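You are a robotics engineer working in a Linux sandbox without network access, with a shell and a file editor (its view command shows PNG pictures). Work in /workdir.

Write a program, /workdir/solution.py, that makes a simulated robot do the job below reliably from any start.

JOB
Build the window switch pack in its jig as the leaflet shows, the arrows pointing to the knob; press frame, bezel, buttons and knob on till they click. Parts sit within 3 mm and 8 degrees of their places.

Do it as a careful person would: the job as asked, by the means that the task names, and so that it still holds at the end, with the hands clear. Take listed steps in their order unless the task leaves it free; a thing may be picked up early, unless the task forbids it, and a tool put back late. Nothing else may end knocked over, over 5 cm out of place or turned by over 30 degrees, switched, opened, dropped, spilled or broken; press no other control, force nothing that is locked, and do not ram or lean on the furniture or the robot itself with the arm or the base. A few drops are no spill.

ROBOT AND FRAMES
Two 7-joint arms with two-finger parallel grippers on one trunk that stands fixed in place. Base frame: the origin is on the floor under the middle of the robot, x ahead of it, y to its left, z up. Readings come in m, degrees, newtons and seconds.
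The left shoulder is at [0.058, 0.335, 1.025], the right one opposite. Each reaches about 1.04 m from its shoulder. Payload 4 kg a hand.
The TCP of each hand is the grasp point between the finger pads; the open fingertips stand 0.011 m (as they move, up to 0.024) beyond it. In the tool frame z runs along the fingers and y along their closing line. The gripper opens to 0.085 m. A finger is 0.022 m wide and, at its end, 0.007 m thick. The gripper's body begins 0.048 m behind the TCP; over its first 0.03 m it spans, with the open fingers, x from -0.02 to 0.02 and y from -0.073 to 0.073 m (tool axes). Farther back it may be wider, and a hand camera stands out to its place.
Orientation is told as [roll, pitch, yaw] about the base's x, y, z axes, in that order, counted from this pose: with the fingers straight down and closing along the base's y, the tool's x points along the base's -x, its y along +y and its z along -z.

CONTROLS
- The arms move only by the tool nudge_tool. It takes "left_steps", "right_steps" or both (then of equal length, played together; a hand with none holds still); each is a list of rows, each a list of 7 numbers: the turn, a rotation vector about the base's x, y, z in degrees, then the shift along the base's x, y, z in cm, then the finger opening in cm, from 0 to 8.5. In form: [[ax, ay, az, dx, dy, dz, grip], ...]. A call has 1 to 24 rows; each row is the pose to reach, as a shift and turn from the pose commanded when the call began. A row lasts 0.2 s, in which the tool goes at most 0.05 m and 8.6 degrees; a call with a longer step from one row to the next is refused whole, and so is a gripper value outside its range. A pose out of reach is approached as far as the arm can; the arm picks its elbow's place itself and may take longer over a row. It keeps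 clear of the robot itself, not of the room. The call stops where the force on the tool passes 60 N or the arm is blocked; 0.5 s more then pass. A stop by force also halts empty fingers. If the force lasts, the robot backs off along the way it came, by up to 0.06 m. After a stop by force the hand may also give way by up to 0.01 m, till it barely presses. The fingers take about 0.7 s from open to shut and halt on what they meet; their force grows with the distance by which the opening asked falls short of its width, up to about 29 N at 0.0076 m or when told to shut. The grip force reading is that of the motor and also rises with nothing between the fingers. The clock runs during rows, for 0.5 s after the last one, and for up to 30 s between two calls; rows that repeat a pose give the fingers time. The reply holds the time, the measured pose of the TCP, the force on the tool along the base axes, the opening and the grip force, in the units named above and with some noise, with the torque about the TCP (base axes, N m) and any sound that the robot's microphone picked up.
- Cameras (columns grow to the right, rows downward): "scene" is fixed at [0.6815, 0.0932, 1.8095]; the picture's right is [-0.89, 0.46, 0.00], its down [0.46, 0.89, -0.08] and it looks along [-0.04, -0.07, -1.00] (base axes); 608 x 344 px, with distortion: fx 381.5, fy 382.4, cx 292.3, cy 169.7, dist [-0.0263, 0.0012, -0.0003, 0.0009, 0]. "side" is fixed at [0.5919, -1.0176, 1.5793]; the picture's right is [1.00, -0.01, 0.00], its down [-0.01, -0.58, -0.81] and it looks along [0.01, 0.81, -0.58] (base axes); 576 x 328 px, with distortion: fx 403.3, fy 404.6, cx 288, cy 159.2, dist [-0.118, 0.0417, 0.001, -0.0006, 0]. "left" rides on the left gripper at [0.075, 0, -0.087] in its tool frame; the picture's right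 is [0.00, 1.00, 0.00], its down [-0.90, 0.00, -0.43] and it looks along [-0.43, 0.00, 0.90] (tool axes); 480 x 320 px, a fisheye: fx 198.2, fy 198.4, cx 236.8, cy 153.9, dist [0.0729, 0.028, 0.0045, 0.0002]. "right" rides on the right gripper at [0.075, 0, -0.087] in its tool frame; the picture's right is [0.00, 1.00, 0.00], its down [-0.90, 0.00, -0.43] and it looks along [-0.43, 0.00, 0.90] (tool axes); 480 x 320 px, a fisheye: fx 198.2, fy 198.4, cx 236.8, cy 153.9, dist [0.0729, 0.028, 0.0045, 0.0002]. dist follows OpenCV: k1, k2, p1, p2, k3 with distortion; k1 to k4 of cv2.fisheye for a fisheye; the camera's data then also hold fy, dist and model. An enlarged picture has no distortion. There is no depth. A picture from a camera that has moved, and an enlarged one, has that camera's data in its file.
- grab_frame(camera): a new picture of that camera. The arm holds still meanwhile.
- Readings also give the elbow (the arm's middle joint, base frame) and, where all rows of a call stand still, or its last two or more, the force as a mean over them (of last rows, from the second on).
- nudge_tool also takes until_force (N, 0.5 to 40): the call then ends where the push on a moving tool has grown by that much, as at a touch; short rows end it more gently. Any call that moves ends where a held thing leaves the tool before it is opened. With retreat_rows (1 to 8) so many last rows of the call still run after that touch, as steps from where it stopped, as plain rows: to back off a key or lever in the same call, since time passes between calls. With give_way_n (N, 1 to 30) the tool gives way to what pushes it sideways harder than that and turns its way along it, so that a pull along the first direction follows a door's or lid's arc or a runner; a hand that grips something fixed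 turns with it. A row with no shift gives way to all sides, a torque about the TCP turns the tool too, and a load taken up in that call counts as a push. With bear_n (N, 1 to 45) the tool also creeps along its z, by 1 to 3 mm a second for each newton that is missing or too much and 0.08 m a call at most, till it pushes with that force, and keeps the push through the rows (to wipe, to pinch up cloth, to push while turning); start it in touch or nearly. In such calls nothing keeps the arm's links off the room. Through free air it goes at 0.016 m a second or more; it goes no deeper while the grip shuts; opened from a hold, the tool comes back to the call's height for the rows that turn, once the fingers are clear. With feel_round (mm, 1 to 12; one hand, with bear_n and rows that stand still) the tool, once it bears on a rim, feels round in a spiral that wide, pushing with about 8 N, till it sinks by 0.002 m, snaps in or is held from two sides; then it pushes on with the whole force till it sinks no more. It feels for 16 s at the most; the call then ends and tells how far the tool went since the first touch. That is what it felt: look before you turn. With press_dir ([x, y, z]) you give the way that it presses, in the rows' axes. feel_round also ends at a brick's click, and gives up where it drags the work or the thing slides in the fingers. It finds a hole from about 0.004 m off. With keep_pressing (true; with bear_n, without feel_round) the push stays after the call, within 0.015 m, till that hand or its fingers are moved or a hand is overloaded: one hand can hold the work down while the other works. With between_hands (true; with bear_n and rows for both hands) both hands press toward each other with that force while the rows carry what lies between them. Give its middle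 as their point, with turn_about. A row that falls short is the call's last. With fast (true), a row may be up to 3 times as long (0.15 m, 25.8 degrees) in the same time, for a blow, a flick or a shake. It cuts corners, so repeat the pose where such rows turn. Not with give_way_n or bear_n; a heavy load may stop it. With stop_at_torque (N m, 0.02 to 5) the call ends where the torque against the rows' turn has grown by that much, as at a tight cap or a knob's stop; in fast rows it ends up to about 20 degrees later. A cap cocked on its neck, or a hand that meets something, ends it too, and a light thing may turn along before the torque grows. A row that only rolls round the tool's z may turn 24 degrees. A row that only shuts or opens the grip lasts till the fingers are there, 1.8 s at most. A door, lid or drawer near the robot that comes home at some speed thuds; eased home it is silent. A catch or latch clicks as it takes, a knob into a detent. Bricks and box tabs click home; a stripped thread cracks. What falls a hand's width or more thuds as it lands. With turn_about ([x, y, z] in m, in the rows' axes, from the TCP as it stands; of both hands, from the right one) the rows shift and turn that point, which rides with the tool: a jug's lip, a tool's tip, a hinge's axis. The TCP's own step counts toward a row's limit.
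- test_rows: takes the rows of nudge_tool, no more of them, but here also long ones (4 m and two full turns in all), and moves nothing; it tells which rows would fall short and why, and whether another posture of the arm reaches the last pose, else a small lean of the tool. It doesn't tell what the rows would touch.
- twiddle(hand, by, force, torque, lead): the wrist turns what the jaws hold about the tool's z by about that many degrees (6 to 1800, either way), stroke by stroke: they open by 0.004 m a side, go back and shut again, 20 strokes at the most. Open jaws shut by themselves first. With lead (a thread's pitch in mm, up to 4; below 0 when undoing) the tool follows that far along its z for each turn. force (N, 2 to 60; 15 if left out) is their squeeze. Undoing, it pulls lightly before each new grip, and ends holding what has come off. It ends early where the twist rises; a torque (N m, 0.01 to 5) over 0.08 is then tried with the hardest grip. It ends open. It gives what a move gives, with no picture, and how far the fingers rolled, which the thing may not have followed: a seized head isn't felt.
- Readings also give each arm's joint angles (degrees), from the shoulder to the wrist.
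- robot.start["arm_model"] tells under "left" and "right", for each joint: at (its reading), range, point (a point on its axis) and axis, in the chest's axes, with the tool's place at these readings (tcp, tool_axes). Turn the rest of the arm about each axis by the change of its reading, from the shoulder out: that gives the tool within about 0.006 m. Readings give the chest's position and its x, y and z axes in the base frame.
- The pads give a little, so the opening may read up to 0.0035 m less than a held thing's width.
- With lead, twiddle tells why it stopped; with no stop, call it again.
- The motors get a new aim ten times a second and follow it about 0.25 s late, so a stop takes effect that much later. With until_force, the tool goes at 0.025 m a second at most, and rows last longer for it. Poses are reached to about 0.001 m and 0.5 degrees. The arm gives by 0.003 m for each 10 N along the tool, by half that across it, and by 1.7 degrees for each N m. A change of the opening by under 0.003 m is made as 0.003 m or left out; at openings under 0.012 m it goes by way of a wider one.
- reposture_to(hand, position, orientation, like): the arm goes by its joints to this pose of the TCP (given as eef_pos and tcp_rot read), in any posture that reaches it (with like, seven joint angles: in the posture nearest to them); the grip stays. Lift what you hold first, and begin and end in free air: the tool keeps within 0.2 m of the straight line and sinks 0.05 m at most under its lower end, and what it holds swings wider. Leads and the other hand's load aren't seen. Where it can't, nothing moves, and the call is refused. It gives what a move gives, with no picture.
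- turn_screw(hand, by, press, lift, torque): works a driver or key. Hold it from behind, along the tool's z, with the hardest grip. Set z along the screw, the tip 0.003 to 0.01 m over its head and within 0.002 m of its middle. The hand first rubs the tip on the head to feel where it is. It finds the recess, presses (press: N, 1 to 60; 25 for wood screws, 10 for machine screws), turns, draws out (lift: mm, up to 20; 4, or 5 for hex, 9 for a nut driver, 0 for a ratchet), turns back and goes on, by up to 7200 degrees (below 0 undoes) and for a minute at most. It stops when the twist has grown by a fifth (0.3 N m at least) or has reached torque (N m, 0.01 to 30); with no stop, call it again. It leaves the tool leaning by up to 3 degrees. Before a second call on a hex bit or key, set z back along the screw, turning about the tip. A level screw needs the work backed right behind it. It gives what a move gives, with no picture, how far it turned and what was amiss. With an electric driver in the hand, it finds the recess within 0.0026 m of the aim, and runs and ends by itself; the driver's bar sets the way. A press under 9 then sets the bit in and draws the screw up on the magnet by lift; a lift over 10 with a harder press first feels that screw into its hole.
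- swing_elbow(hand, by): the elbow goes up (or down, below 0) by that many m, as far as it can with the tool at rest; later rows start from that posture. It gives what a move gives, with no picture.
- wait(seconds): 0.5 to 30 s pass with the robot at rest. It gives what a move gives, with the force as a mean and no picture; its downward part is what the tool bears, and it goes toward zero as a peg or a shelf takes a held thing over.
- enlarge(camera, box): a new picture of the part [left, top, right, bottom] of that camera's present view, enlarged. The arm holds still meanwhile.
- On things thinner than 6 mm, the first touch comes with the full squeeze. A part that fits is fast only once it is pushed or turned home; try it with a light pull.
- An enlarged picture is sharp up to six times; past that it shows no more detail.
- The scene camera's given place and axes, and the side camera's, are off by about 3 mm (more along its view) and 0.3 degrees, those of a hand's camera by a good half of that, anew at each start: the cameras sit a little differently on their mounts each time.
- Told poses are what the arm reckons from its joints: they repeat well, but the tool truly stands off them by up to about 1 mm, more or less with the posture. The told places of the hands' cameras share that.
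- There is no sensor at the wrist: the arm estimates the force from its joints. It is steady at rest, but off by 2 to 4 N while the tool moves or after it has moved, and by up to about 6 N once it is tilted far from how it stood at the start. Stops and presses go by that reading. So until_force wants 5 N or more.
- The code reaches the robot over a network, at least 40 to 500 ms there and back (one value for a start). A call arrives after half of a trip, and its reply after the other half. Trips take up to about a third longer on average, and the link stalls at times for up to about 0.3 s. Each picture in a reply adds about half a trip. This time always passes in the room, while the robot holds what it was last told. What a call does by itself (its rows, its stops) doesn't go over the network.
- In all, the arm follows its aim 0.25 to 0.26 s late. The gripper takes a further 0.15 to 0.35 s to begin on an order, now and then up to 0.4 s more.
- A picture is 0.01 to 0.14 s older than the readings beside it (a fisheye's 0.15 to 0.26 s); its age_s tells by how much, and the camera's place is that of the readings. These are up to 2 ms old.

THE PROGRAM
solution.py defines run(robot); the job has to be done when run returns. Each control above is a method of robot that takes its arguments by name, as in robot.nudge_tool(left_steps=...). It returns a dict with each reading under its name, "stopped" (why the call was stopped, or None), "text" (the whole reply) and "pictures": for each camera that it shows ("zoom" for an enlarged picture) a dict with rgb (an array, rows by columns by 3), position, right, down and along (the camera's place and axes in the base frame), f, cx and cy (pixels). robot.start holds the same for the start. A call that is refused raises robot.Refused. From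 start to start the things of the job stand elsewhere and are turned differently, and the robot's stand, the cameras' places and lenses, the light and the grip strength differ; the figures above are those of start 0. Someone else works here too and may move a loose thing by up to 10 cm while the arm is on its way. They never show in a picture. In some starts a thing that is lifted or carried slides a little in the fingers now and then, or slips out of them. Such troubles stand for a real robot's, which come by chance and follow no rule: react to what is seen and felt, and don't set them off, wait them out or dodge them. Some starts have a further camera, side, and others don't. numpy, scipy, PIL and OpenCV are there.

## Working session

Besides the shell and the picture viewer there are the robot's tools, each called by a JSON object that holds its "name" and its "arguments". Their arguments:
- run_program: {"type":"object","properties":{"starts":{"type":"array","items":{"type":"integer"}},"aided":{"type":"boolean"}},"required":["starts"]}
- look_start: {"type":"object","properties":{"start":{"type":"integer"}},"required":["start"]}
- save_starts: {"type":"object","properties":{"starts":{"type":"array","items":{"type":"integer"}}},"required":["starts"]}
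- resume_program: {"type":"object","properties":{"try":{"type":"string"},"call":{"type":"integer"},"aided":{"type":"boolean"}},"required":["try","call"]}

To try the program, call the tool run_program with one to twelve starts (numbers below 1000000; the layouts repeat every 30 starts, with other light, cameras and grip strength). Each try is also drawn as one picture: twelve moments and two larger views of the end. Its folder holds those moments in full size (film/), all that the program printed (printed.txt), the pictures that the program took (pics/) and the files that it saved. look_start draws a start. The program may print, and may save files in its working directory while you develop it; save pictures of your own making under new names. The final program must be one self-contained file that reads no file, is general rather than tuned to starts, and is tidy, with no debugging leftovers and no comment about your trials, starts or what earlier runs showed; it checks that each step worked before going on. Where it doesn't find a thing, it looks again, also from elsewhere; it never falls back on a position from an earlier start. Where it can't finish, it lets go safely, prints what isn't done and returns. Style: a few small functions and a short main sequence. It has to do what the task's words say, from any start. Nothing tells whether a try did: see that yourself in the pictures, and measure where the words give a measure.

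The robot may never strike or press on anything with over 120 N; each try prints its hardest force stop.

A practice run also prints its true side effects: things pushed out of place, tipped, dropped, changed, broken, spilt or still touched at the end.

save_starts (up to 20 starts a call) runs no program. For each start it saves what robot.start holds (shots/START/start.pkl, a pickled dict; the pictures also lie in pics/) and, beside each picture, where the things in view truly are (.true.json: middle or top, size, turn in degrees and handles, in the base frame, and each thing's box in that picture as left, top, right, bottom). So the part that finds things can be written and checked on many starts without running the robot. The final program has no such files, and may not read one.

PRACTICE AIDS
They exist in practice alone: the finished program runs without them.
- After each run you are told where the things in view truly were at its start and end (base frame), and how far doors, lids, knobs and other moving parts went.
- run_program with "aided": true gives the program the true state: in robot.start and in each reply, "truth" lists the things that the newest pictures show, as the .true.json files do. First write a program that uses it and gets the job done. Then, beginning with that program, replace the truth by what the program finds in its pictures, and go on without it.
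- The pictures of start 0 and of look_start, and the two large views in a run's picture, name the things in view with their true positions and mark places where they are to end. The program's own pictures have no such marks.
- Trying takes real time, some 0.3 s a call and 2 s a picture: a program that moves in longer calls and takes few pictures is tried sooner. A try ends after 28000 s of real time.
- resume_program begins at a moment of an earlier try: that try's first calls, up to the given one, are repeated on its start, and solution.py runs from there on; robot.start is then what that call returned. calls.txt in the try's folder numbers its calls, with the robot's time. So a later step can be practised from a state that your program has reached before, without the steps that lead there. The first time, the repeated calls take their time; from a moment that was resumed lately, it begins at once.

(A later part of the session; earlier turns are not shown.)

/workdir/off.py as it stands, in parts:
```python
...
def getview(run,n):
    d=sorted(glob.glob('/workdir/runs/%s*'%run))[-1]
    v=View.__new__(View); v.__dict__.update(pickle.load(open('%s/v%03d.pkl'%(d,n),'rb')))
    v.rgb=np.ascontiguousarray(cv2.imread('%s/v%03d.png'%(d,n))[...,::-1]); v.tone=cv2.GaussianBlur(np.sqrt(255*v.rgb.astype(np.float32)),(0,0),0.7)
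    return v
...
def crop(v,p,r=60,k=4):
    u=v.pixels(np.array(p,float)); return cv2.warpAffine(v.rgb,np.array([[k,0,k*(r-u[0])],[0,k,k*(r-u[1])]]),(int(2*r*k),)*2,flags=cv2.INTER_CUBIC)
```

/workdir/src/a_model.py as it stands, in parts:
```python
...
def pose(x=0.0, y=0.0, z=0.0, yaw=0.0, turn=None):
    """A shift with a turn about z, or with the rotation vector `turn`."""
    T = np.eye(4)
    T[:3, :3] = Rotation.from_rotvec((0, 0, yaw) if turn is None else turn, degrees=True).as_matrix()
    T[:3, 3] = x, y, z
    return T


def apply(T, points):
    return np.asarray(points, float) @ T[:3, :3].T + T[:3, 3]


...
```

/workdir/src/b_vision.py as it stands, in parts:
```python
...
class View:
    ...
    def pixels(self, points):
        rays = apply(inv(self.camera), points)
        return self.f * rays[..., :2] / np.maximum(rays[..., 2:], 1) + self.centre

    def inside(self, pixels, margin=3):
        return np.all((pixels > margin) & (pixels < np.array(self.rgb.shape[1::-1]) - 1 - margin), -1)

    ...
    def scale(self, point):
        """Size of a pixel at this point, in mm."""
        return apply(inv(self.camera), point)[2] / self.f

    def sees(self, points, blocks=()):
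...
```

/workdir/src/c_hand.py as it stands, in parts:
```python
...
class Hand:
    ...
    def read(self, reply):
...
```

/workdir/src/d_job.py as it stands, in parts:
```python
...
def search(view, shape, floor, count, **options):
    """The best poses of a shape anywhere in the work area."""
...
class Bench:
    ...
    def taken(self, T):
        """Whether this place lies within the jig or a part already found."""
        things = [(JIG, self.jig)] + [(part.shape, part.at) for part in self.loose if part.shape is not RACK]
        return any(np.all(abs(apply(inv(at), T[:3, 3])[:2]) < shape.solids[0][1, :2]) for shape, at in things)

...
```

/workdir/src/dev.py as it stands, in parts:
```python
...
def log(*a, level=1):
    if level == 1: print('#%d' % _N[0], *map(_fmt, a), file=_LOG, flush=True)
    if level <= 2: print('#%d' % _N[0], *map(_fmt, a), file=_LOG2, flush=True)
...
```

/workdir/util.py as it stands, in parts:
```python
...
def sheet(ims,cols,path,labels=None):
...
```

```bash
cd /workdir && cat off.py v.py sum.py util.py
```

```text
import pickle,glob,sys,os
os.chdir('/tmp')
src=''.join(open('/workdir/src/%s.py'%n).read() for n in ('a_model','b_vision','c_hand','d_job','dev'))
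exec(src)
os.chdir('/workdir')
from util import sheet
def getview(run,n):
    d=sorted(glob.glob('/workdir/runs/%s*'%run))[-1]
    v=View.__new__(View); v.__dict__.update(pickle.load(open('%s/v%03d.pkl'%(d,n),'rb')))
    v.rgb=np.ascontiguousarray(cv2.imread('%s/v%03d.png'%(d,n))[...,::-1]); v.tone=cv2.GaussianBlur(np.sqrt(255*v.rgb.astype(np.float32)),(0,0),0.7)
    return v
def draw(v,items,k=2):
    im=cv2.resize(v.rgb,None,fx=k,fy=k,interpolation=cv2.INTER_CUBIC)
    for s,T in items:
        for p in v.pixels(apply(T,visible_edges(v,s,T)[:,:3])):
            cv2.circle(im,tuple(int(round(c*16)) for c in ((p+.5)*k-.5)),16,(255,0,255),-1,cv2.LINE_AA,4)
    return im
P=lambda *a: print(*map(_fmt,a))
def crop(v,p,r=60,k=4):
    u=v.pixels(np.array(p,float)); return cv2.warpAffine(v.rgb,np.array([[k,0,k*(r-u[0])],[0,k,k*(r-u[1])]]),(int(2*r*k),)*2,flags=cv2.INTER_CUBIC)
import sys,glob,cv2
from util import *
run=sorted(glob.glob('runs/%s*'%sys.argv[1]))[-1]
ns=[int(a) for a in sys.argv[2:]]
ims=[np.array(Image.open('%s/v%03d.png'%(run,n))) for n in ns]
sheet(ims,min(3,len(ims)) if len(ims)!=4 else 2,'my/d.png',ns)
import sys,glob,re,os
lo,hi=int(sys.argv[1]),int(sys.argv[-1])
for d in sorted(glob.glob('/workdir/runs/*')):
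    n=int(os.path.basename(d).split('_')[0])
    if lo<=n<=hi and os.path.exists(d+'/log.txt'):
        L=open(d+'/log.txt').read().split('\n'); step=''
        print('##',os.path.basename(d),[l for l in L if ' END' in l],'snaps',sum('snap' in l for l in L))
        for l in L:
            if ' == ' in l: step=l.split()[2]
            if 'TROUBLE' in l or ' move ' in l or ('heard' in l and 'snap' not in l) or ' !' in l: print('   ',step,re.sub(r'; the commanded.*|\(\w+ hand\)','',l)[:170])
import json, glob, numpy as np, cv2
from PIL import Image
def load(p):
    d=json.load(open(p.replace('.png','.json')))
    d={k:(np.array(v) if isinstance(v,list) else v) for k,v in d.items()}
    d['rgb']=np.array(Image.open(p).convert('RGB'))
    return d
def project(c,P):
    P=np.asarray(P,float)
    q=(P-c['position'])@np.array([c['right'],c['down'],c['along']]).T
    x=q[...,0]/q[...,2]; y=q[...,1]/q[...,2]
    m=c.get('model')
    if m=='fisheye':
        r=np.hypot(q[...,0],q[...,1]); th=np.arctan2(r,q[...,2]); k=c['dist']
        td=th*(1+k[0]*th**2+k[1]*th**4+k[2]*th**6+k[3]*th**8)
        x=q[...,0]/np.maximum(r,1e-12)*td; y=q[...,1]/np.maximum(r,1e-12)*td
    elif m=='radial':
        k1,k2,p1,p2,k3=c['dist']; r2=x*x+y*y; s=1+k1*r2+k2*r2**2+k3*r2**3
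        x,y=x*s+2*p1*x*y+p2*(r2+2*x*x), y*s+p1*(r2+2*y*y)+2*p2*x*y
    return np.stack([c['f']*x+c['cx'], c.get('fy',c['f'])*y+c['cy']],-1)
def ray(c,uv):
    uv=np.asarray(uv,float)
    x=(uv[...,0]-c['cx'])/c['f']; y=(uv[...,1]-c['cy'])/c.get('fy',c['f'])
    d=x[...,None]*c['right']+y[...,None]*c['down']+c['along']
    return d/np.linalg.norm(d,axis=-1,keepdims=True)
def onplane(c,uv,z):
    d=ray(c,uv); t=(z-c['position'][2])/d[...,2]
    return c['position']+t[...,None]*d
def tri(cs,uvs):
    A=np.zeros((3,3));b=np.zeros(3)
    for c,uv in zip(cs,uvs):
        d=ray(c,np.array(uv,float)); M=np.eye(3)-np.outer(d,d); A+=M; b+=M@c['position']
    return np.linalg.solve(A,b)
def mosaic(cs,P):
    out=np.zeros(P.shape[:2]+(3,),np.uint8); best=np.zeros(P.shape[:2])
    for c in cs:
        uv=project(c,P).astype(np.float32); h,w=c['rgb'].shape[:2]
        m=np.minimum(np.minimum(uv[...,0],w-1-uv[...,0]),np.minimum(uv[...,1],h-1-uv[...,1]))
        im=cv2.remap(c['rgb'],uv[...,0],uv[...,1],cv2.INTER_CUBIC)
        k=m>best; out[k]=im[k]; best[k]=m[k]
    return out
def sheet(ims,cols,path,labels=None):
    h=max(i.shape[0] for i in ims); w=max(i.shape[1] for i in ims)
    rows=(len(ims)+cols-1)//cols
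    W=np.zeros((rows*h,cols*w,3),np.uint8)
    for k,m in enumerate(ims):
        if m.ndim==2: m=np.dstack([m]*3)
        m=np.ascontiguousarray(m)
        if labels: m=m.copy(); cv2.putText(m,str(labels[k]),(3,14),0,0.5,(255,255,0),1)
        W[(k//cols)*h:(k//cols)*h+m.shape[0],(k%cols)*w:(k%cols)*w+m.shape[1]]=m
    Image.fromarray(W).save(path)
def ortho(c,x,y,yaw,z,hx,hy,res=0.2,grid=10,gamma=1.0):
    u,v=np.meshgrid(np.arange(-hx,hx,res),np.arange(hy,-hy,-res)); a=np.radians(yaw)
    P=np.stack([x+(u*np.cos(a)-v*np.sin(a))/1e3,y+(u*np.sin(a)+v*np.cos(a))/1e3,0*u+z],-1)
    uv=project(c,P).astype(np.float32)
    im=cv2.remap(c['rgb'],uv[...,0],uv[...,1],cv2.INTER_CUBIC)
    im=(255*(im/255.)**gamma).astype(np.uint8)
    if grid:
        o=im.copy()
        for g in range(-int(hx//grid)*grid,int(hx)+1,grid):
            cv2.line(o,(int((g+hx)/res),0),(int((g+hx)/res),9999),(255,0,255),1); cv2.putText(im,str(g),(int((g+hx)/res)+2,12),0,.4,(255,255,0)); cv2.putText(o,str(g),(int((g+hx)/res)+2,12),0,.4,(255,255,0))
        for g in range(-int(hy//grid)*grid,int(hy)+1,grid):
            cv2.line(o,(0,int((hy-g)/res)),(9999,int((hy-g)/res)),(255,0,255),1)
        im=cv2.addWeighted(im,.7,o,.3,0)
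    return im
```

```bash
cd /workdir && ls runs | tail -20 && cat runs/017_start9/log.txt | cut -c1-230 | tail -70
```

```text
008_start7
009_start0
010_start0
011_start0
012_start0
013_start0
014_start0
015_start0
016_start0
016_start1
016_start2
016_start3
017_start1
017_start10
017_start4
017_start5
017_start6
017_start7
017_start8
017_start9
#23 down [0.11 0.25 -0.38] 610.31 [1.90 1.80 0.80]
#23 grip 34.00 3.20
#24 in hand [[<0.1 0.2 -0.8|-2.2 -0.1 -0.2> 0.98]] 34.00 674.57
#24 put <-0.2 0.6 3.6|0.0 0.1 -0.1> [2.10 2.20 1.40] True
#25 sight left <-0.1 -0.2 -0.9|0.0 0.0 -0.1> 0.77
#26 rests [[<-0.4 0.3 0.3|-0.3 0.1 -0.2> 0.99]]
#26 == 3 guide frame
#27 sight right <-0.1 1.0 0.5|-0.0 -0.0 -0.0> 0.75
#28 found guide frame right G180/51 [[<8.6 2.1 0.0|0.0 0.0 -0.7> 0.70]]
#28 down [0.20 0.49 0.31] 661.60 [-0.50 0.30 0.10]
#28 grip 50.80 39.90
#29 in hand [[<-0.7 0.6 0.8|1.0 0.6 0.1> 0.68]] 50.80 702.67
#29 put <-0.6 0.7 12.6|0.3 -0.3 -0.2> [-0.60 0.20 0.10] True
#30 in hand [[<0.6 -0.0 -0.3|0.2 -0.3 -0.1> 0.72]] 50.80 707.66
#30 put <-0.8 0.4 10.9|0.2 -0.1 0.1> [-0.90 -0.20 -0.90] True
#31 in hand [[<0.6 -0.5 0.3|-0.2 -2.1 -0.1> 0.72]] 50.80 708.60
#31 put <-0.6 0.7 11.5|0.0 -0.4 -0.1> [-1.20 0.00 -0.50] True
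#32 in hand [[<0.2 0.4 0.2|-0.2 -0.8 0.2> 0.73]] 50.80 704.97
#32 put <-0.1 0.0 10.9|0.1 -0.4 -0.0> [-1.60 -0.70 -0.80] True
#32 TROUBLE the guide frame doesn't go in
#32 == 3 guide frame
#33 search rack [[<559.6 184.4 720.6|-0.0 0.0 -87.1> 0.93]]
#33 search guide frame [[<722.3 80.2 720.6|0.0 -0.0 -88.6> 0.61]]
#33 search pusher [[<558.4 199.1 723.6|0.0 0.0 0.0> 1.00] [<557.0 229.0 723.6|-0.0 0.0 0.0> 1.00] [<560.0 169.2 723.6|0.0 0.0 0.0> 1.00] [<555.7 258.6 723.6|-0.0 0.0 0.0> 1.00] [<562.8 109.2 723.6|0.0 0.0 0.0> 1.00] [<561.4 139.1 
#33 search bezel [[<799.4 -146.7 720.6|0.0 0.0 -75.1> 1.00] [<789.1 -107.9 720.6|0.0 -0.0 104.9> 0.72]]
#33 search green button [[<599.3 -236.5 720.6|-0.0 0.0 61.3> 0.77]]
#33 search red button [[<558.1 -170.2 720.6|-0.0 0.0 69.1> 0.82]]
#33 search window button [[<674.1 -81.6 720.6|-0.0 -0.0 -84.8> 0.93] [<573.4 -21.4 720.6|-0.0 -0.0 -111.4> 0.85] [<563.0 54.5 720.6|-0.0 -0.0 -68.8> 0.85] [<722.1 -82.4 720.6|-0.0 -0.0 -66.8> 0.84]]
#33 search knob [[<615.7 -282.4 720.6|-0.0 -0.0 -0.0> 0.95]]
#34 sight left <-0.5 -0.4 -0.7|0.0 0.0 -0.1> 0.82
#35 rests []
#35 TROUBLE the guide frame is not to be seen
#35 == 3 guide frame
#36 search rack [[<559.6 184.4 720.6|-0.0 0.0 -87.1> 0.94]]
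#36 search guide frame [[<722.3 80.1 720.6|0.0 -0.0 -88.6> 0.61]]
#36 search pusher [[<558.4 199.1 723.6|0.0 0.0 0.0> 1.00] [<557.0 229.0 723.6|-0.0 0.0 0.0> 1.00] [<560.0 169.2 723.6|0.0 0.0 0.0> 1.00] [<555.7 258.7 723.6|-0.0 0.0 0.0> 1.00] [<562.8 109.2 723.6|0.0 0.0 0.0> 1.00] [<561.4 139.1 
#36 search bezel [[<799.4 -146.7 720.6|0.0 0.0 -75.1> 1.00] [<789.1 -107.9 720.6|0.0 -0.0 104.8> 0.72]]
#36 search green button [[<599.2 -236.5 720.6|-0.0 0.0 61.2> 0.79]]
#36 search red button [[<558.2 -170.2 720.6|-0.0 0.0 69.8> 0.86]]
#36 search window button [[<674.1 -81.5 720.6|-0.0 -0.0 -84.8> 0.95] [<573.4 -21.4 720.6|-0.0 -0.0 -111.5> 0.85] [<563.0 54.5 720.6|-0.0 -0.0 -68.4> 0.85] [<722.0 -82.5 720.6|-0.0 -0.0 -66.3> 0.84]]
#36 search knob [[<615.7 -282.5 720.6|-0.0 -0.0 -0.0> 0.95]]
#37 sight left <-0.1 -0.5 -1.3|-0.0 0.0 -0.1> 0.83
#38 rests [[<-0.8 -0.4 3.5|-0.6 0.0 -0.5> 0.50]]
#38 pressed <1.2 3.1 5.5|2.1 -1.1 0.2> [-4.90 3.20 36.70] [-7.14 4.09 -31.38]
#38 TROUBLE the guide frame doesn't click
#38 == 3 guide frame
#39 search rack [[<559.6 184.4 720.6|-0.0 0.0 -87.1> 0.94]]
#39 search guide frame []
#39 search pusher [[<558.4 199.1 723.6|0.0 0.0 0.0> 1.00] [<557.0 229.0 723.6|-0.0 0.0 0.0> 1.00] [<560.0 169.2 723.6|0.0 0.0 0.0> 1.00] [<555.7 258.7 723.6|-0.0 0.0 0.0> 1.00] [<562.8 109.2 723.6|0.0 0.0 0.0> 1.00] [<561.4 139.1 
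#39 search bezel [[<799.4 -146.6 720.6|0.0 0.0 -75.1> 1.00] [<789.1 -107.9 720.6|0.0 -0.0 104.8> 0.72]]
#39 search green button [[<599.3 -236.5 720.6|-0.0 0.0 61.1> 0.78]]
#39 search red button [[<558.2 -170.3 720.6|-0.0 0.0 70.1> 0.86]]
#39 search window button [[<674.1 -81.6 720.6|-0.0 -0.0 -84.6> 0.91] [<563.0 54.5 720.6|-0.0 -0.0 -68.4> 0.85] [<573.4 -21.4 720.6|-0.0 -0.0 -111.7> 0.84] [<722.0 -82.4 720.6|-0.0 -0.0 -66.5> 0.83]]
#39 search knob [[<615.7 -282.4 720.6|-0.0 -0.0 -0.0> 0.95]]
#40 sight left <-0.2 -0.5 -1.1|0.0 -0.0 -0.1> 0.84
#41 rests [[<3.5 1.5 1.8|0.7 1.9 1.5> 0.51]]
#41 TROUBLE the guide frame is not to be seen
#41 == 3 guide frame
#42 search rack [[<559.6 184.4 720.6|-0.0 0.0 -87.1> 0.96]]
#42 search guide frame []
#42 search pusher [[<558.4 199.1 723.6|0.0 0.0 0.0> 1.00] [<557.0 229.0 723.6|-0.0 0.0 0.0> 1.00] [<560.0 169.2 723.6|0.0 0.0 0.0> 1.00] [<555.7 258.6 723.6|-0.0 0.0 0.0> 1.00] [<562.8 109.2 723.6|0.0 0.0 0.0> 1.00] [<561.4 139.1 
#42 search bezel [[<799.4 -146.7 720.6|0.0 0.0 -75.1> 1.00] [<789.1 -107.9 720.6|0.0 -0.0 104.8> 0.72]]
#42 search green button [[<599.3 -236.5 720.6|-0.0 0.0 61.3> 0.79]]
#42 search red button [[<558.3 -170.3 720.6|-0.0 0.0 70.4> 0.85]]
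#42 search window button [[<674.1 -81.5 720.6|-0.0 -0.0 -84.4> 0.91] [<722.1 -82.4 720.6|-0.0 -0.0 -66.9> 0.84] [<573.4 -21.5 720.6|-0.0 -0.0 -111.4> 0.81] [<563.0 54.6 720.6|-0.0 -0.0 -69.8> 0.77]]
#42 search knob [[<615.7 -282.5 720.6|-0.0 -0.0 -0.0> 0.95]]
#43 sight left <-0.0 -0.4 -1.1|-0.0 0.0 -0.1> 0.85
#44 rests [[<3.6 1.3 2.0|0.2 1.8 1.5> 0.52]]
#44 TROUBLE the guide frame is not to be seen
#44 END 3
```

```bash
cd /workdir && cat > stat.py <<'E'
import sys,glob,re,os,collections,numpy as np
lo,hi=int(sys.argv[1]),int(sys.argv[-1])
S=collections.defaultdict(list)
for d in sorted(glob.glob('/workdir/runs/*')):
    n=int(os.path.basename(d).split('_')[0])
    if lo<=n<=hi and os.path.exists(d+'/log.txt'):
        step=''
        for l in open(d+'/log.txt'):
            if ' == ' in l: step=' '.join(l.split()[3:])
            for key in ('found','in hand','rests','sight'):
                if re.match(r'#\d+ '+key,l):
                    m=re.search(r'<([^>]*)> ([\d.]+)',l)
                    S[step,key].append((float(m.group(2)) if m else 0, [float(x) for x in re.split(r'[ |]',m.group(1))] if m else None, os.path.basename(d)+l.split()[0]))
for (step,key),v in sorted(S.items(),key=lambda k:k[0][1]):
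    s=np.array([a[0] for a in v]); o=np.array([a[1] for a in v if a[1]])
    v.sort(key=lambda a:a[0])
    print('%-8s %-14s n=%3d med %.2f low'%(key,step,len(s),np.median(s)),[(a[0],a[2].replace('_start','/')) for a in v[:3]],'sd',np.round(o.std(0),1),'mean',np.round(o.mean(0),1))
E
mv stat.py sta.py; python3 sta.py 16 17
```

```text
found    shell          n= 12 med 0.86 low [(0.81, '017/7#13'), (0.83, '016/3#13'), (0.83, '017/1#13')] sd [0.8 1.  0.  0.  0.  0.1] mean [-0.1  0.5  0.   0.   0.   0. ]
found    circuit board  n= 12 med 0.99 low [(0.97, '016/0#18'), (0.97, '016/1#18'), (0.97, '017/1#18')] sd [0.7 0.7 0.  0.  0.  0.1] mean [-0.3  0.1  0.   0.   0.   0. ]
found    keypad         n= 12 med 1.00 low [(0.94, '016/2#23'), (0.99, '017/7#23'), (1.0, '016/0#23')] sd [0.8 0.8 0.  0.  0.  0.1] mean [-0.3  0.   0.   0.   0.   0. ]
found    guide frame    n= 14 med 0.98 low [(0, '017/6#28'), (0.7, '017/9#28'), (0.78, '017/8#28')] sd [2.4 1.2 0.  0.  0.  0.3] mean [ 0.8 -0.3  0.   0.   0.  -0. ]
found    pusher         n= 67 med 0.96 low [(0.96, '016/0#33'), (0.96, '016/0#38'), (0.96, '016/0#43')] sd [0.7 0.9 0.  0.  0.  0. ] mean [-0.3 -0.4  0.   0.   0.   0. ]
found    bezel          n= 17 med 0.90 low [(0.8, '017/4#63'), (0.86, '016/0#68'), (0.86, '016/3#63')] sd [0.9 0.9 0.  0.  0.  0.2] mean [-0.2 -0.   0.   0.   0.   0. ]
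found    green button   n= 11 med 0.99 low [(0.92, '017/8#76'), (0.96, '016/2#71'), (0.96, '017/4#71')] sd [0.9 0.8 0.  0.  0.  1.1] mean [-0.2  0.2  0.   0.   0.   0. ]
found    red button     n= 10 med 0.96 low [(0.88, '017/4#76'), (0.88, '017/7#82'), (0.95, '016/0#79')] sd [0.8 0.7 0.  0.  0.  1.2] mean [-0.   0.   0.   0.   0.  -0.3]
found    window button  n= 43 med 0.97 low [(0, '017/8#96'), (0.89, '017/8#106'), (0.91, '017/1#99')] sd [0.5 0.6 0.  0.  0.  0.9] mean [ 0.1 -0.2  0.   0.   0.   0.1]
found    knob           n= 10 med 0.98 low [(0.93, '017/10#104'), (0.93, '017/5#98'), (0.96, '017/8#111')] sd [0.6 1.6 0.  0.  0.  0. ] mean [-0.1 -0.3  0.   0.   0.   0. ]
in hand  shell          n= 12 med 0.88 low [(0.69, '016/2#14'), (0.73, '017/10#14'), (0.82, '016/3#14')] sd [0.6 0.5 0.5 0.5 0.2 0.3] mean [-0.2 -0.2  0.1 -0.4  0.1  0.2]
in hand  circuit board  n= 12 med 0.95 low [(0.89, '017/10#19'), (0.92, '016/2#19'), (0.92, '017/9#19')] sd [0.5 0.6 0.6 0.5 0.2 0.1] mean [-0.1 -0.3  0.5 -0.  -0.  -0. ]
in hand  keypad         n= 12 med 0.99 low [(0.97, '016/2#24'), (0.97, '017/10#24'), (0.97, '017/5#24')] sd [0.4 0.3 0.8 0.7 0.3 0.2] mean [ 0.2 -0.1  0.8 -0.3 -0.6  0. ]
in hand  guide frame    n= 15 med 0.94 low [(0.68, '017/9#29'), (0.72, '017/9#30'), (0.72, '017/9#31')] sd [0.3 0.8 0.6 0.3 0.6 0.2] mean [ 0.1 -0.   0.4  0.2 -0.2  0. ]
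in hand  pusher         n= 72 med 0.90 low [(0.63, '017/10#39'), (0.7, '016/3#39'), (0.76, '017/4#34')] sd [0.7 0.5 0.1 0.  0.  0. ] mean [-0.2 -0.1 -0.2  0.   0.   0. ]
in hand  bezel          n= 17 med 0.80 low [(0.62, '017/8#72'), (0.65, '017/7#72'), (0.72, '017/7#69')] sd [0.6 0.9 1.8 0.6 1.2 0.3] mean [-0.1 -0.5 -0.9 -0.1 -0.1  0. ]
in hand  green button   n= 12 med 0.95 low [(0, '016/0#74'), (0.88, '017/10#72'), (0.95, '016/2#72')] sd [0.7 0.3 0.4 0.1 0.  0.4] mean [-0.1  0.  -0.3  0.   0.   0.1]
in hand  red button     n= 10 med 0.96 low [(0.9, '017/10#80'), (0.95, '016/2#77'), (0.95, '017/5#74')] sd [0.6 0.4 0.3 0.  0.  0.4] mean [ 0.   0.2 -0.2  0.   0.   0.2]
in hand  window button  n= 46 med 0.99 low [(0.87, '017/5#94'), (0.88, '016/0#103'), (0.9, '017/1#100')] sd [0.6 0.4 0.5 0.  0.  0.4] mean [-0.2 -0.1  0.  -0.   0.  -0.1]
in hand  knob           n=  9 med 0.95 low [(0.93, '017/1#108'), (0.93, '017/10#105'), (0.93, '017/7#108')] sd [0.6 0.4 0.5 0.1 0.  0. ] mean [-0.   0.2  0.4 -0.   0.   0. ]
rests    shell          n= 12 med 0.90 low [(0.85, '017/6#16'), (0.85, '017/8#16'), (0.86, '017/9#16')] sd [0.2 0.2 0.3 0.5 0.2 0.1] mean [-0.   0.4  0.1  0.6  0.2  0. ]
rests    circuit board  n= 12 med 0.96 low [(0.79, '016/2#21'), (0.92, '017/5#21'), (0.93, '016/0#21')] sd [0.3 0.2 0.1 0.3 0.2 0.1] mean [ 0.3  0.   0.5  0.2 -0.  -0.1]
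rests    keypad         n= 12 med 0.99 low [(0.96, '017/6#26'), (0.98, '016/2#26'), (0.98, '017/4#26')] sd [0.2 0.4 0.2 0.2 0.1 0.3] mean [-0.2 -0.1  0.2 -0.1  0.1  0.1]
rests    guide frame    n= 17 med 0.87 low [(0, '017/6#31'), (0, '017/7#31'), (0, '017/9#35')] sd [1.4 0.5 0.5 0.3 0.7 0.6] mean [0.4 0.5 2.  0.2 0.2 0.2]
rests    pusher         n= 67 med 1.00 low [(0, '017/8#56'), (0.88, '017/1#42'), (0.88, '017/4#61')] sd [0.3 0.3 0.9 0.  0.  0. ] mean [-0.1  0.2  0.2  0.   0.   0. ]
rests    bezel          n= 15 med 0.76 low [(0.57, '016/0#66'), (0.59, '016/1#73'), (0.6, '016/1#65')] sd [2.8 1.2 1.5 1.5 0.6 0.1] mean [-0.7  1.3  0.3 -0.5  0.6 -0. ]
rests    green button   n= 10 med 0.86 low [(0.82, '016/2#74'), (0.82, '017/7#80'), (0.82, '017/8#79')] sd [0.3 0.2 0.6 0.  0.  1.2] mean [ 0.2  0.3  0.5  0.   0.  -0.1]
rests    red button     n= 10 med 0.88 low [(0.85, '016/2#79'), (0.86, '017/6#86'), (0.87, '016/3#76')] sd [0.2 0.2 0.8 0.  0.  1.2] mean [0.  0.3 0.1 0.  0.  0.1]
rests    window button  n= 41 med 0.88 low [(0, '017/8#99'), (0.81, '017/4#99'), (0.81, '017/8#89')] sd [0.2 0.2 0.8 0.  0.  0.2] mean [-0.   0.3  0.9  0.   0.  -0.1]
rests    knob           n= 13 med 1.00 low [(0, '016/0#110'), (0, '016/0#113'), (0, '016/0#116')] sd [0.2 0.1 0.3 0.  0.  0. ] mean [-0.2  0.3  2.6  0.   0.   0. ]
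sight    shell          n= 24 med 0.92 low [(0.9, '017/1#15'), (0.9, '017/4#12'), (0.9, '017/7#12')] sd [0.5 0.2 0.6 0.  0.  0.1] mean [ 0.  -0.2  0.1  0.   0.  -0. ]
sight    circuit board  n= 24 med 0.88 low [(0.7, '017/7#20'), (0.71, '017/10#20'), (0.76, '017/1#17')] sd [0.4 0.3 0.7 0.  0.  0.1] mean [-0.  -0.2  0.2  0.   0.   0. ]
sight    keypad         n= 24 med 0.81 low [(0.69, '017/5#25'), (0.75, '017/1#22'), (0.76, '017/9#22')] sd [0.5 0.3 0.6 0.  0.  0.1] mean [ 0.1 -0.1  0.3 -0.   0.  -0. ]
sight    guide frame    n= 31 med 0.89 low [(0.75, '017/9#27'), (0.79, '017/10#27'), (0.8, '016/2#27')] sd [0.5 0.4 0.5 0.  0.  0.2] mean [-0.   0.1 -0.4  0.   0.  -0. ]
sight    pusher         n=134 med 0.86 low [(0.75, '017/10#63'), (0.75, '017/7#60'), (0.76, '017/6#66')] sd [0.5 0.4 0.5 0.1 0.1 0.1] mean [ 0.2 -0.2  0.4 -0.   0.  -0. ]
sight    bezel          n= 25 med 0.82 low [(0.68, '017/8#70'), (0.71, '017/7#70'), (0.76, '017/10#68')] sd [0.5 0.4 0.6 0.1 0.  0.2] mean [-0.   0.1  0.1 -0.1  0.   0. ]
sight    green button   n= 20 med 0.76 low [(0.65, '016/2#70'), (0.66, '017/7#79'), (0.66, '017/8#75')] sd [0.6 0.5 0.7 0.  0.  0.2] mean [-0.2  0.3 -0.1 -0.   0.   0. ]
sight    red button     n= 20 med 0.80 low [(0.68, '017/10#81'), (0.69, '017/10#78'), (0.7, '017/7#84')] sd [0.4 0.4 0.5 0.  0.  0.2] mean [-0.   0.2 -0.3 -0.  -0.  -0. ]
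sight    window button  n= 82 med 0.80 low [(0.64, '017/5#77'), (0.64, '017/8#85'), (0.65, '017/8#95')] sd [0.5 0.4 0.6 0.1 0.  0.2] mean [ 0.   0.1  0.2 -0.1  0.  -0. ]
sight    knob           n= 23 med 0.87 low [(0.68, '017/10#103'), (0.71, '017/8#113'), (0.73, '017/8#110')] sd [0.5 0.4 0.6 0.  0.  0.2] mean [-0.1  0.2  0.1 -0.1  0.  -0. ]
```

```bash
cd /workdir && for s in 6 7 8; do echo "## $s"; grep -E "^#(2[6-9]|3[0-7]) " runs/017_start$s/log.txt | grep -v "search [rpbgwk]" | cut -c1-200; done; python3 sum.py 16 17
```

```text
## 6
#26 rests [[<-0.2 -0.4 0.4|-0.0 0.2 0.7> 0.96]]
#26 == 3 guide frame
#27 sight right <-0.1 -0.1 -0.7|0.1 -0.0 -0.2> 0.89
#28 found guide frame right G180/51 []
#28 TROUBLE the guide frame is no longer where it was
#28 == 3 guide frame
#30 sight left <0.1 -0.1 0.3|0.0 -0.0 0.1> 0.97
#31 rests []
#32 sight right <0.1 -0.1 -0.8|0.1 -0.0 -0.1> 0.85
#33 found guide frame right G180/51 [[<0.5 -0.2 0.0|0.0 0.0 -0.1> 0.99]]
#33 down [-0.02 0.14 1.52] 622.17 [2.10 -0.10 2.90]
#33 grip 50.70 29.40
#34 in hand [[<0.6 1.4 1.0|0.4 0.1 -0.4> 0.88]] 50.70 702.82
#34 put <-0.5 0.8 2.3|0.0 0.1 0.1> [-0.70 -1.50 1.60] True
#35 sight right <-0.2 0.2 -0.3|0.0 -0.0 -0.1> 0.93
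#36 rests [[<-0.4 0.4 2.0|0.3 -0.2 0.2> 0.94]]
#36 heard right [heard: snap]
#36 pressed <-0.4 -0.0 -2.2|1.1 0.5 0.0> [-4.60 -3.10 21.50] [-4.34 -1.79 -22.03]
#36 == 4 pusher
#37 sight left <0.4 -0.3 0.7|0.0 0.0 0.2> 0.91
## 7
#26 rests [[<0.1 -0.6 0.5|-0.1 0.2 0.0> 1.00]]
#26 == 3 guide frame
#27 sight right <0.2 0.3 -0.5|0.1 -0.0 0.3> 0.83
#28 found guide frame right G180/51 [[<0.8 -1.0 0.0|0.0 0.0 0.3> 0.97]]
#28 down [0.49 0.17 16.31] 607.74 [-1.60 -1.10 1.80]
#28 TROUBLE the fingers don't get down beside the guide frame
#28 == 3 guide frame
#30 sight left <-0.3 -0.2 0.6|-0.0 0.0 -0.2> 0.95
#31 rests []
#32 sight right <0.2 0.3 -0.2|0.1 -0.0 0.2> 0.81
#33 found guide frame right G180/51 [[<0.9 -1.3 0.0|0.0 0.0 0.3> 0.97]]
#33 down [0.31 0.27 -0.69] 687.42 [0.60 -0.40 0.60]
#33 grip 50.80 32.10
#34 in hand [[<-0.1 1.7 1.0|-0.0 0.0 0.3> 0.92]] 50.80 705.54
#34 put <-0.4 0.7 1.4|-0.2 0.1 0.1> [-0.80 0.70 2.10] True
#35 sight right <0.2 0.2 -0.8|-0.0 0.0 0.3> 0.98
#36 rests [[<0.3 -0.0 1.6|0.0 0.0 -0.1> 0.92]]
#36 heard right [heard: snap]
#36 pressed <-0.8 1.1 -1.7|0.9 0.4 -0.1> [-4.20 -3.90 20.70] [-2.70 -2.59 -22.08]
#36 == 4 pusher
#37 sight left <0.1 -0.3 1.0|0.1 0.0 -0.1> 0.87
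## 8
#26 rests [[<-0.4 0.1 0.3|0.1 -0.1 -0.1> 1.00]]
#26 == 3 guide frame
#27 sight right <0.1 0.4 0.6|-0.0 -0.0 0.2> 0.83
#28 found guide frame right G180/51 [[<0.5 -0.3 0.0|-0.0 0.0 0.4> 0.78]]
#28 down [-0.19 -0.01 -0.18] 666.75 [-1.20 -0.80 1.00]
#28 grip 50.70 31.50
#29 in hand [[<0.1 0.2 1.1|0.2 0.2 -0.1> 0.96]] 50.70 705.56
#29 put <-0.3 0.5 1.5|0.3 0.3 0.3> [-0.20 -0.10 1.80] True
#30 sight right <0.3 0.2 0.2|0.0 -0.0 0.2> 0.92
#31 rests [[<-0.4 -0.4 2.1|0.4 0.3 0.2> 0.77]]
#31 heard right [heard: snap]
#31 pressed <-0.6 0.3 -2.5|1.0 0.6 0.2> [-5.70 -4.40 27.10] [-4.67 -2.84 -26.91]
#31 == 4 pusher
#32 sight left <-0.5 -0.3 -0.6|0.0 0.0 -0.1> 0.90
#33 found pusher left G90/9 [[<-0.6 0.1 0.0|-0.0 -0.0 -0.0> 1.00]]
#33 down [0.19 -0.30 0.03] 412.43 [-2.80 1.20 0.70]
#33 grip 8.70 40.10
#34 in hand [[<-1.1 0.1 -0.2|0.0 -0.0 0.0> 1.00]] 8.70 586.40
#34 put <-0.0 0.4 1.1|0.0 0.1 0.0> [-2.30 1.80 0.80] True
#35 sight left <-0.2 0.1 -0.4|0.0 0.1 -0.2> 0.91
#36 rests [[<0.4 -0.1 -0.2|-0.0 -0.0 0.0> 1.00]]
#36 == 5 pusher
#37 sight left <-0.2 -0.2 -0.0|0.0 0.1 -0.2> 0.90
## 016_start0 ['#119 END 17'] snaps 8
    10 #63 heard right [heard: thud]
    10 #63    move right [705.73 -178.28 845.00] [-0.23 -0.22 0.70] 6.00 {} stopped in row 3 : the held thing left the tool
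    10 #63 TROUBLE the right hand was stopped on its way
    11 #74 TROUBLE the green button is not seen in the hand
    17 #107    move right [710.77 -12.90 845.00] [-37.77 -50.80 -0.30] 12.30 {} stopped in row 8 : the held thing left the tool
    17 #107 TROUBLE the right hand was stopped on its way
    17 #110 TROUBLE the knob is not to be seen
    17 #113 TROUBLE the knob is not to be seen
    17 #116 TROUBLE the knob is not to be seen
    17 #119 TROUBLE the knob is not to be seen
## 016_start1 ['#78 END 10'] snaps 1
    10 #62 TROUBLE there is no way to get at the bezel
    10 #66 TROUBLE there is no way to get at the bezel
    10 #70 TROUBLE there is no way to get at the bezel
    10 #74 TROUBLE there is no way to get at the bezel
    10 #78 TROUBLE there is no way to get at the bezel
## 016_start2 ['#104 END 18'] snaps 9
## 016_start3 ['#104 END 18'] snaps 9
## 017_start1 ['#110 END 18'] snaps 9
## 017_start10 ['#107 END 18'] snaps 9
## 017_start4 ['#104 END 18'] snaps 9
## 017_start5 ['#101 END 18'] snaps 9
    2 #24    move left [716.79 69.81 757.74] [-0.89 -0.41 15.56] 39.50 {'until_force': 7} stopped in row 7 : the held thing left the tool
## 017_start6 ['#111 END 18'] snaps 9
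    3 #28 TROUBLE the guide frame is no longer where it was
## 017_start7 ['#110 END 18'] snaps 9
    3 #28 TROUBLE the fingers don't get down beside the guide frame
## 017_start8 ['#114 END 18'] snaps 9
    8 #53    move left [609.80 171.59 791.07] [-0.50 -0.19 -0.27] 0.00 {} stopped in row 4 : the held thing left the tool
    8 #53 TROUBLE the left hand was stopped on its way
    15 #96 TROUBLE the window button is no longer where it was
## 017_start9 ['#44 END 3'] snaps 0
    3 #32 TROUBLE the guide frame doesn't go in
    3 #35 TROUBLE the guide frame is not to be seen
    3 #38 TROUBLE the guide frame doesn't click
    3 #41 TROUBLE the guide frame is not to be seen
    3 #44 TROUBLE the guide frame is not to be seen
```

```bash
cd /workdir && python3 - <<'E'
from util import *
ims=[np.array(Image.open(p)) for p in ['runs/017_start9/v028.png','runs/017_start8/v028.png','runs/017_start6/v028.png','runs/017_start7/v031.png','runs/017_start9/v029.png','runs/017_start9/v035.png']]
sheet(ims,3,'my/d.png',['9/28','8/28','6/28','7/31','9/29','9/35'])
E
```

```text
(no output)
```

View /workdir/my/d.png

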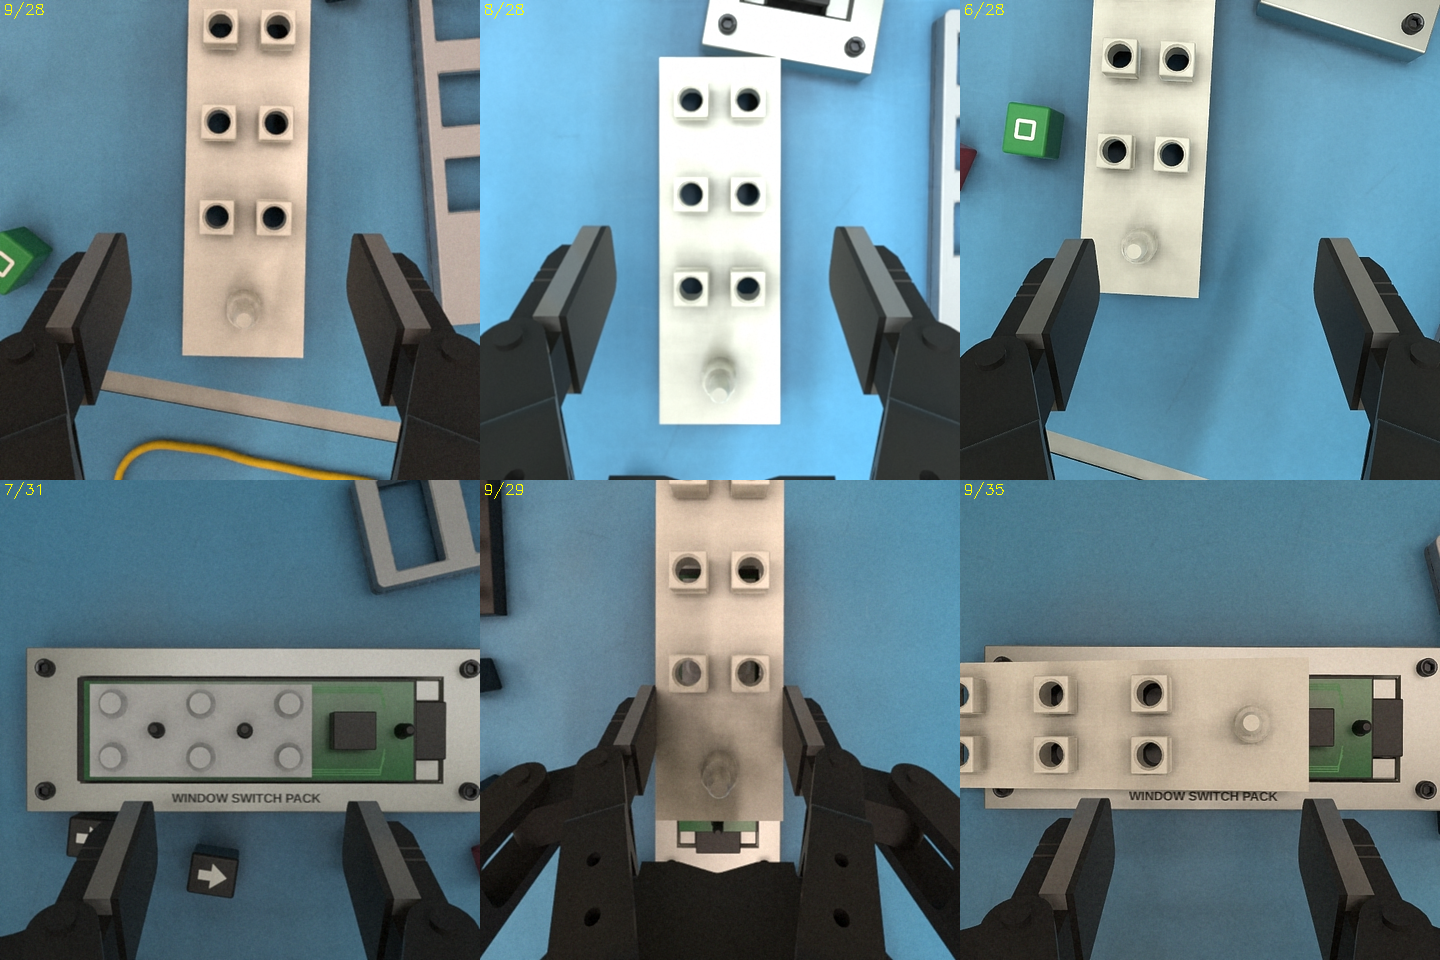

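```bash
cd /workdir
python3 - <<'E'
exec(open('/workdir/off.py').read())
import re
ims=[];lab=[]
for run in ['017_start4','017_start8','017_start10','016_start2']:
    L=open('runs/%s/log.txt'%run).read().split('\n')
    parts=[]
    for l in L:
        if l.startswith('#11 search') or l.startswith('#10 search'):
            name=re.match(r'#\d+ search ([a-z ]+) \[',l).group(1)
            if name in ('pusher','green button','red button','knob','window button'):
                for m in re.findall(r'<([^>]*)>',l)[:2 if name in('pusher','window button') else 1]:
                    v=[float(x) for x in re.split(r'[ |]',m)]; parts.append((name,pose(*v[:3],v[5])))
    best={}
    for n in range(1,40):
        try: v=getview(run,n)
        except Exception: continue
        if v.rgb.shape[0]>500: continue
        for k,(name,T) in enumerate(parts):
            c=apply(T,(0,0,12)); d=v.camera[:3,3]-c; el=np.degrees(np.arccos(d[2]/np.linalg.norm(d)))
            if v.inside(v.pixels(c),40) and v.sees(c[None])[0]:
                s=np.sin(np.radians(el))**2/v.scale(c)
                if s>best.get(name,(0,))[0]: best[name]=(s,n,c,el,v)
    for name,(s,n,c,el,v) in best.items():
        r=22/v.scale(c); ims.append(crop(v,c,r,140/r)[:278,:278]); lab.append('%s %d %.0f'%(run[4:],n,el))
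sheet(ims,5,'my/d.png',lab)
E
```

```text
(no output)
```

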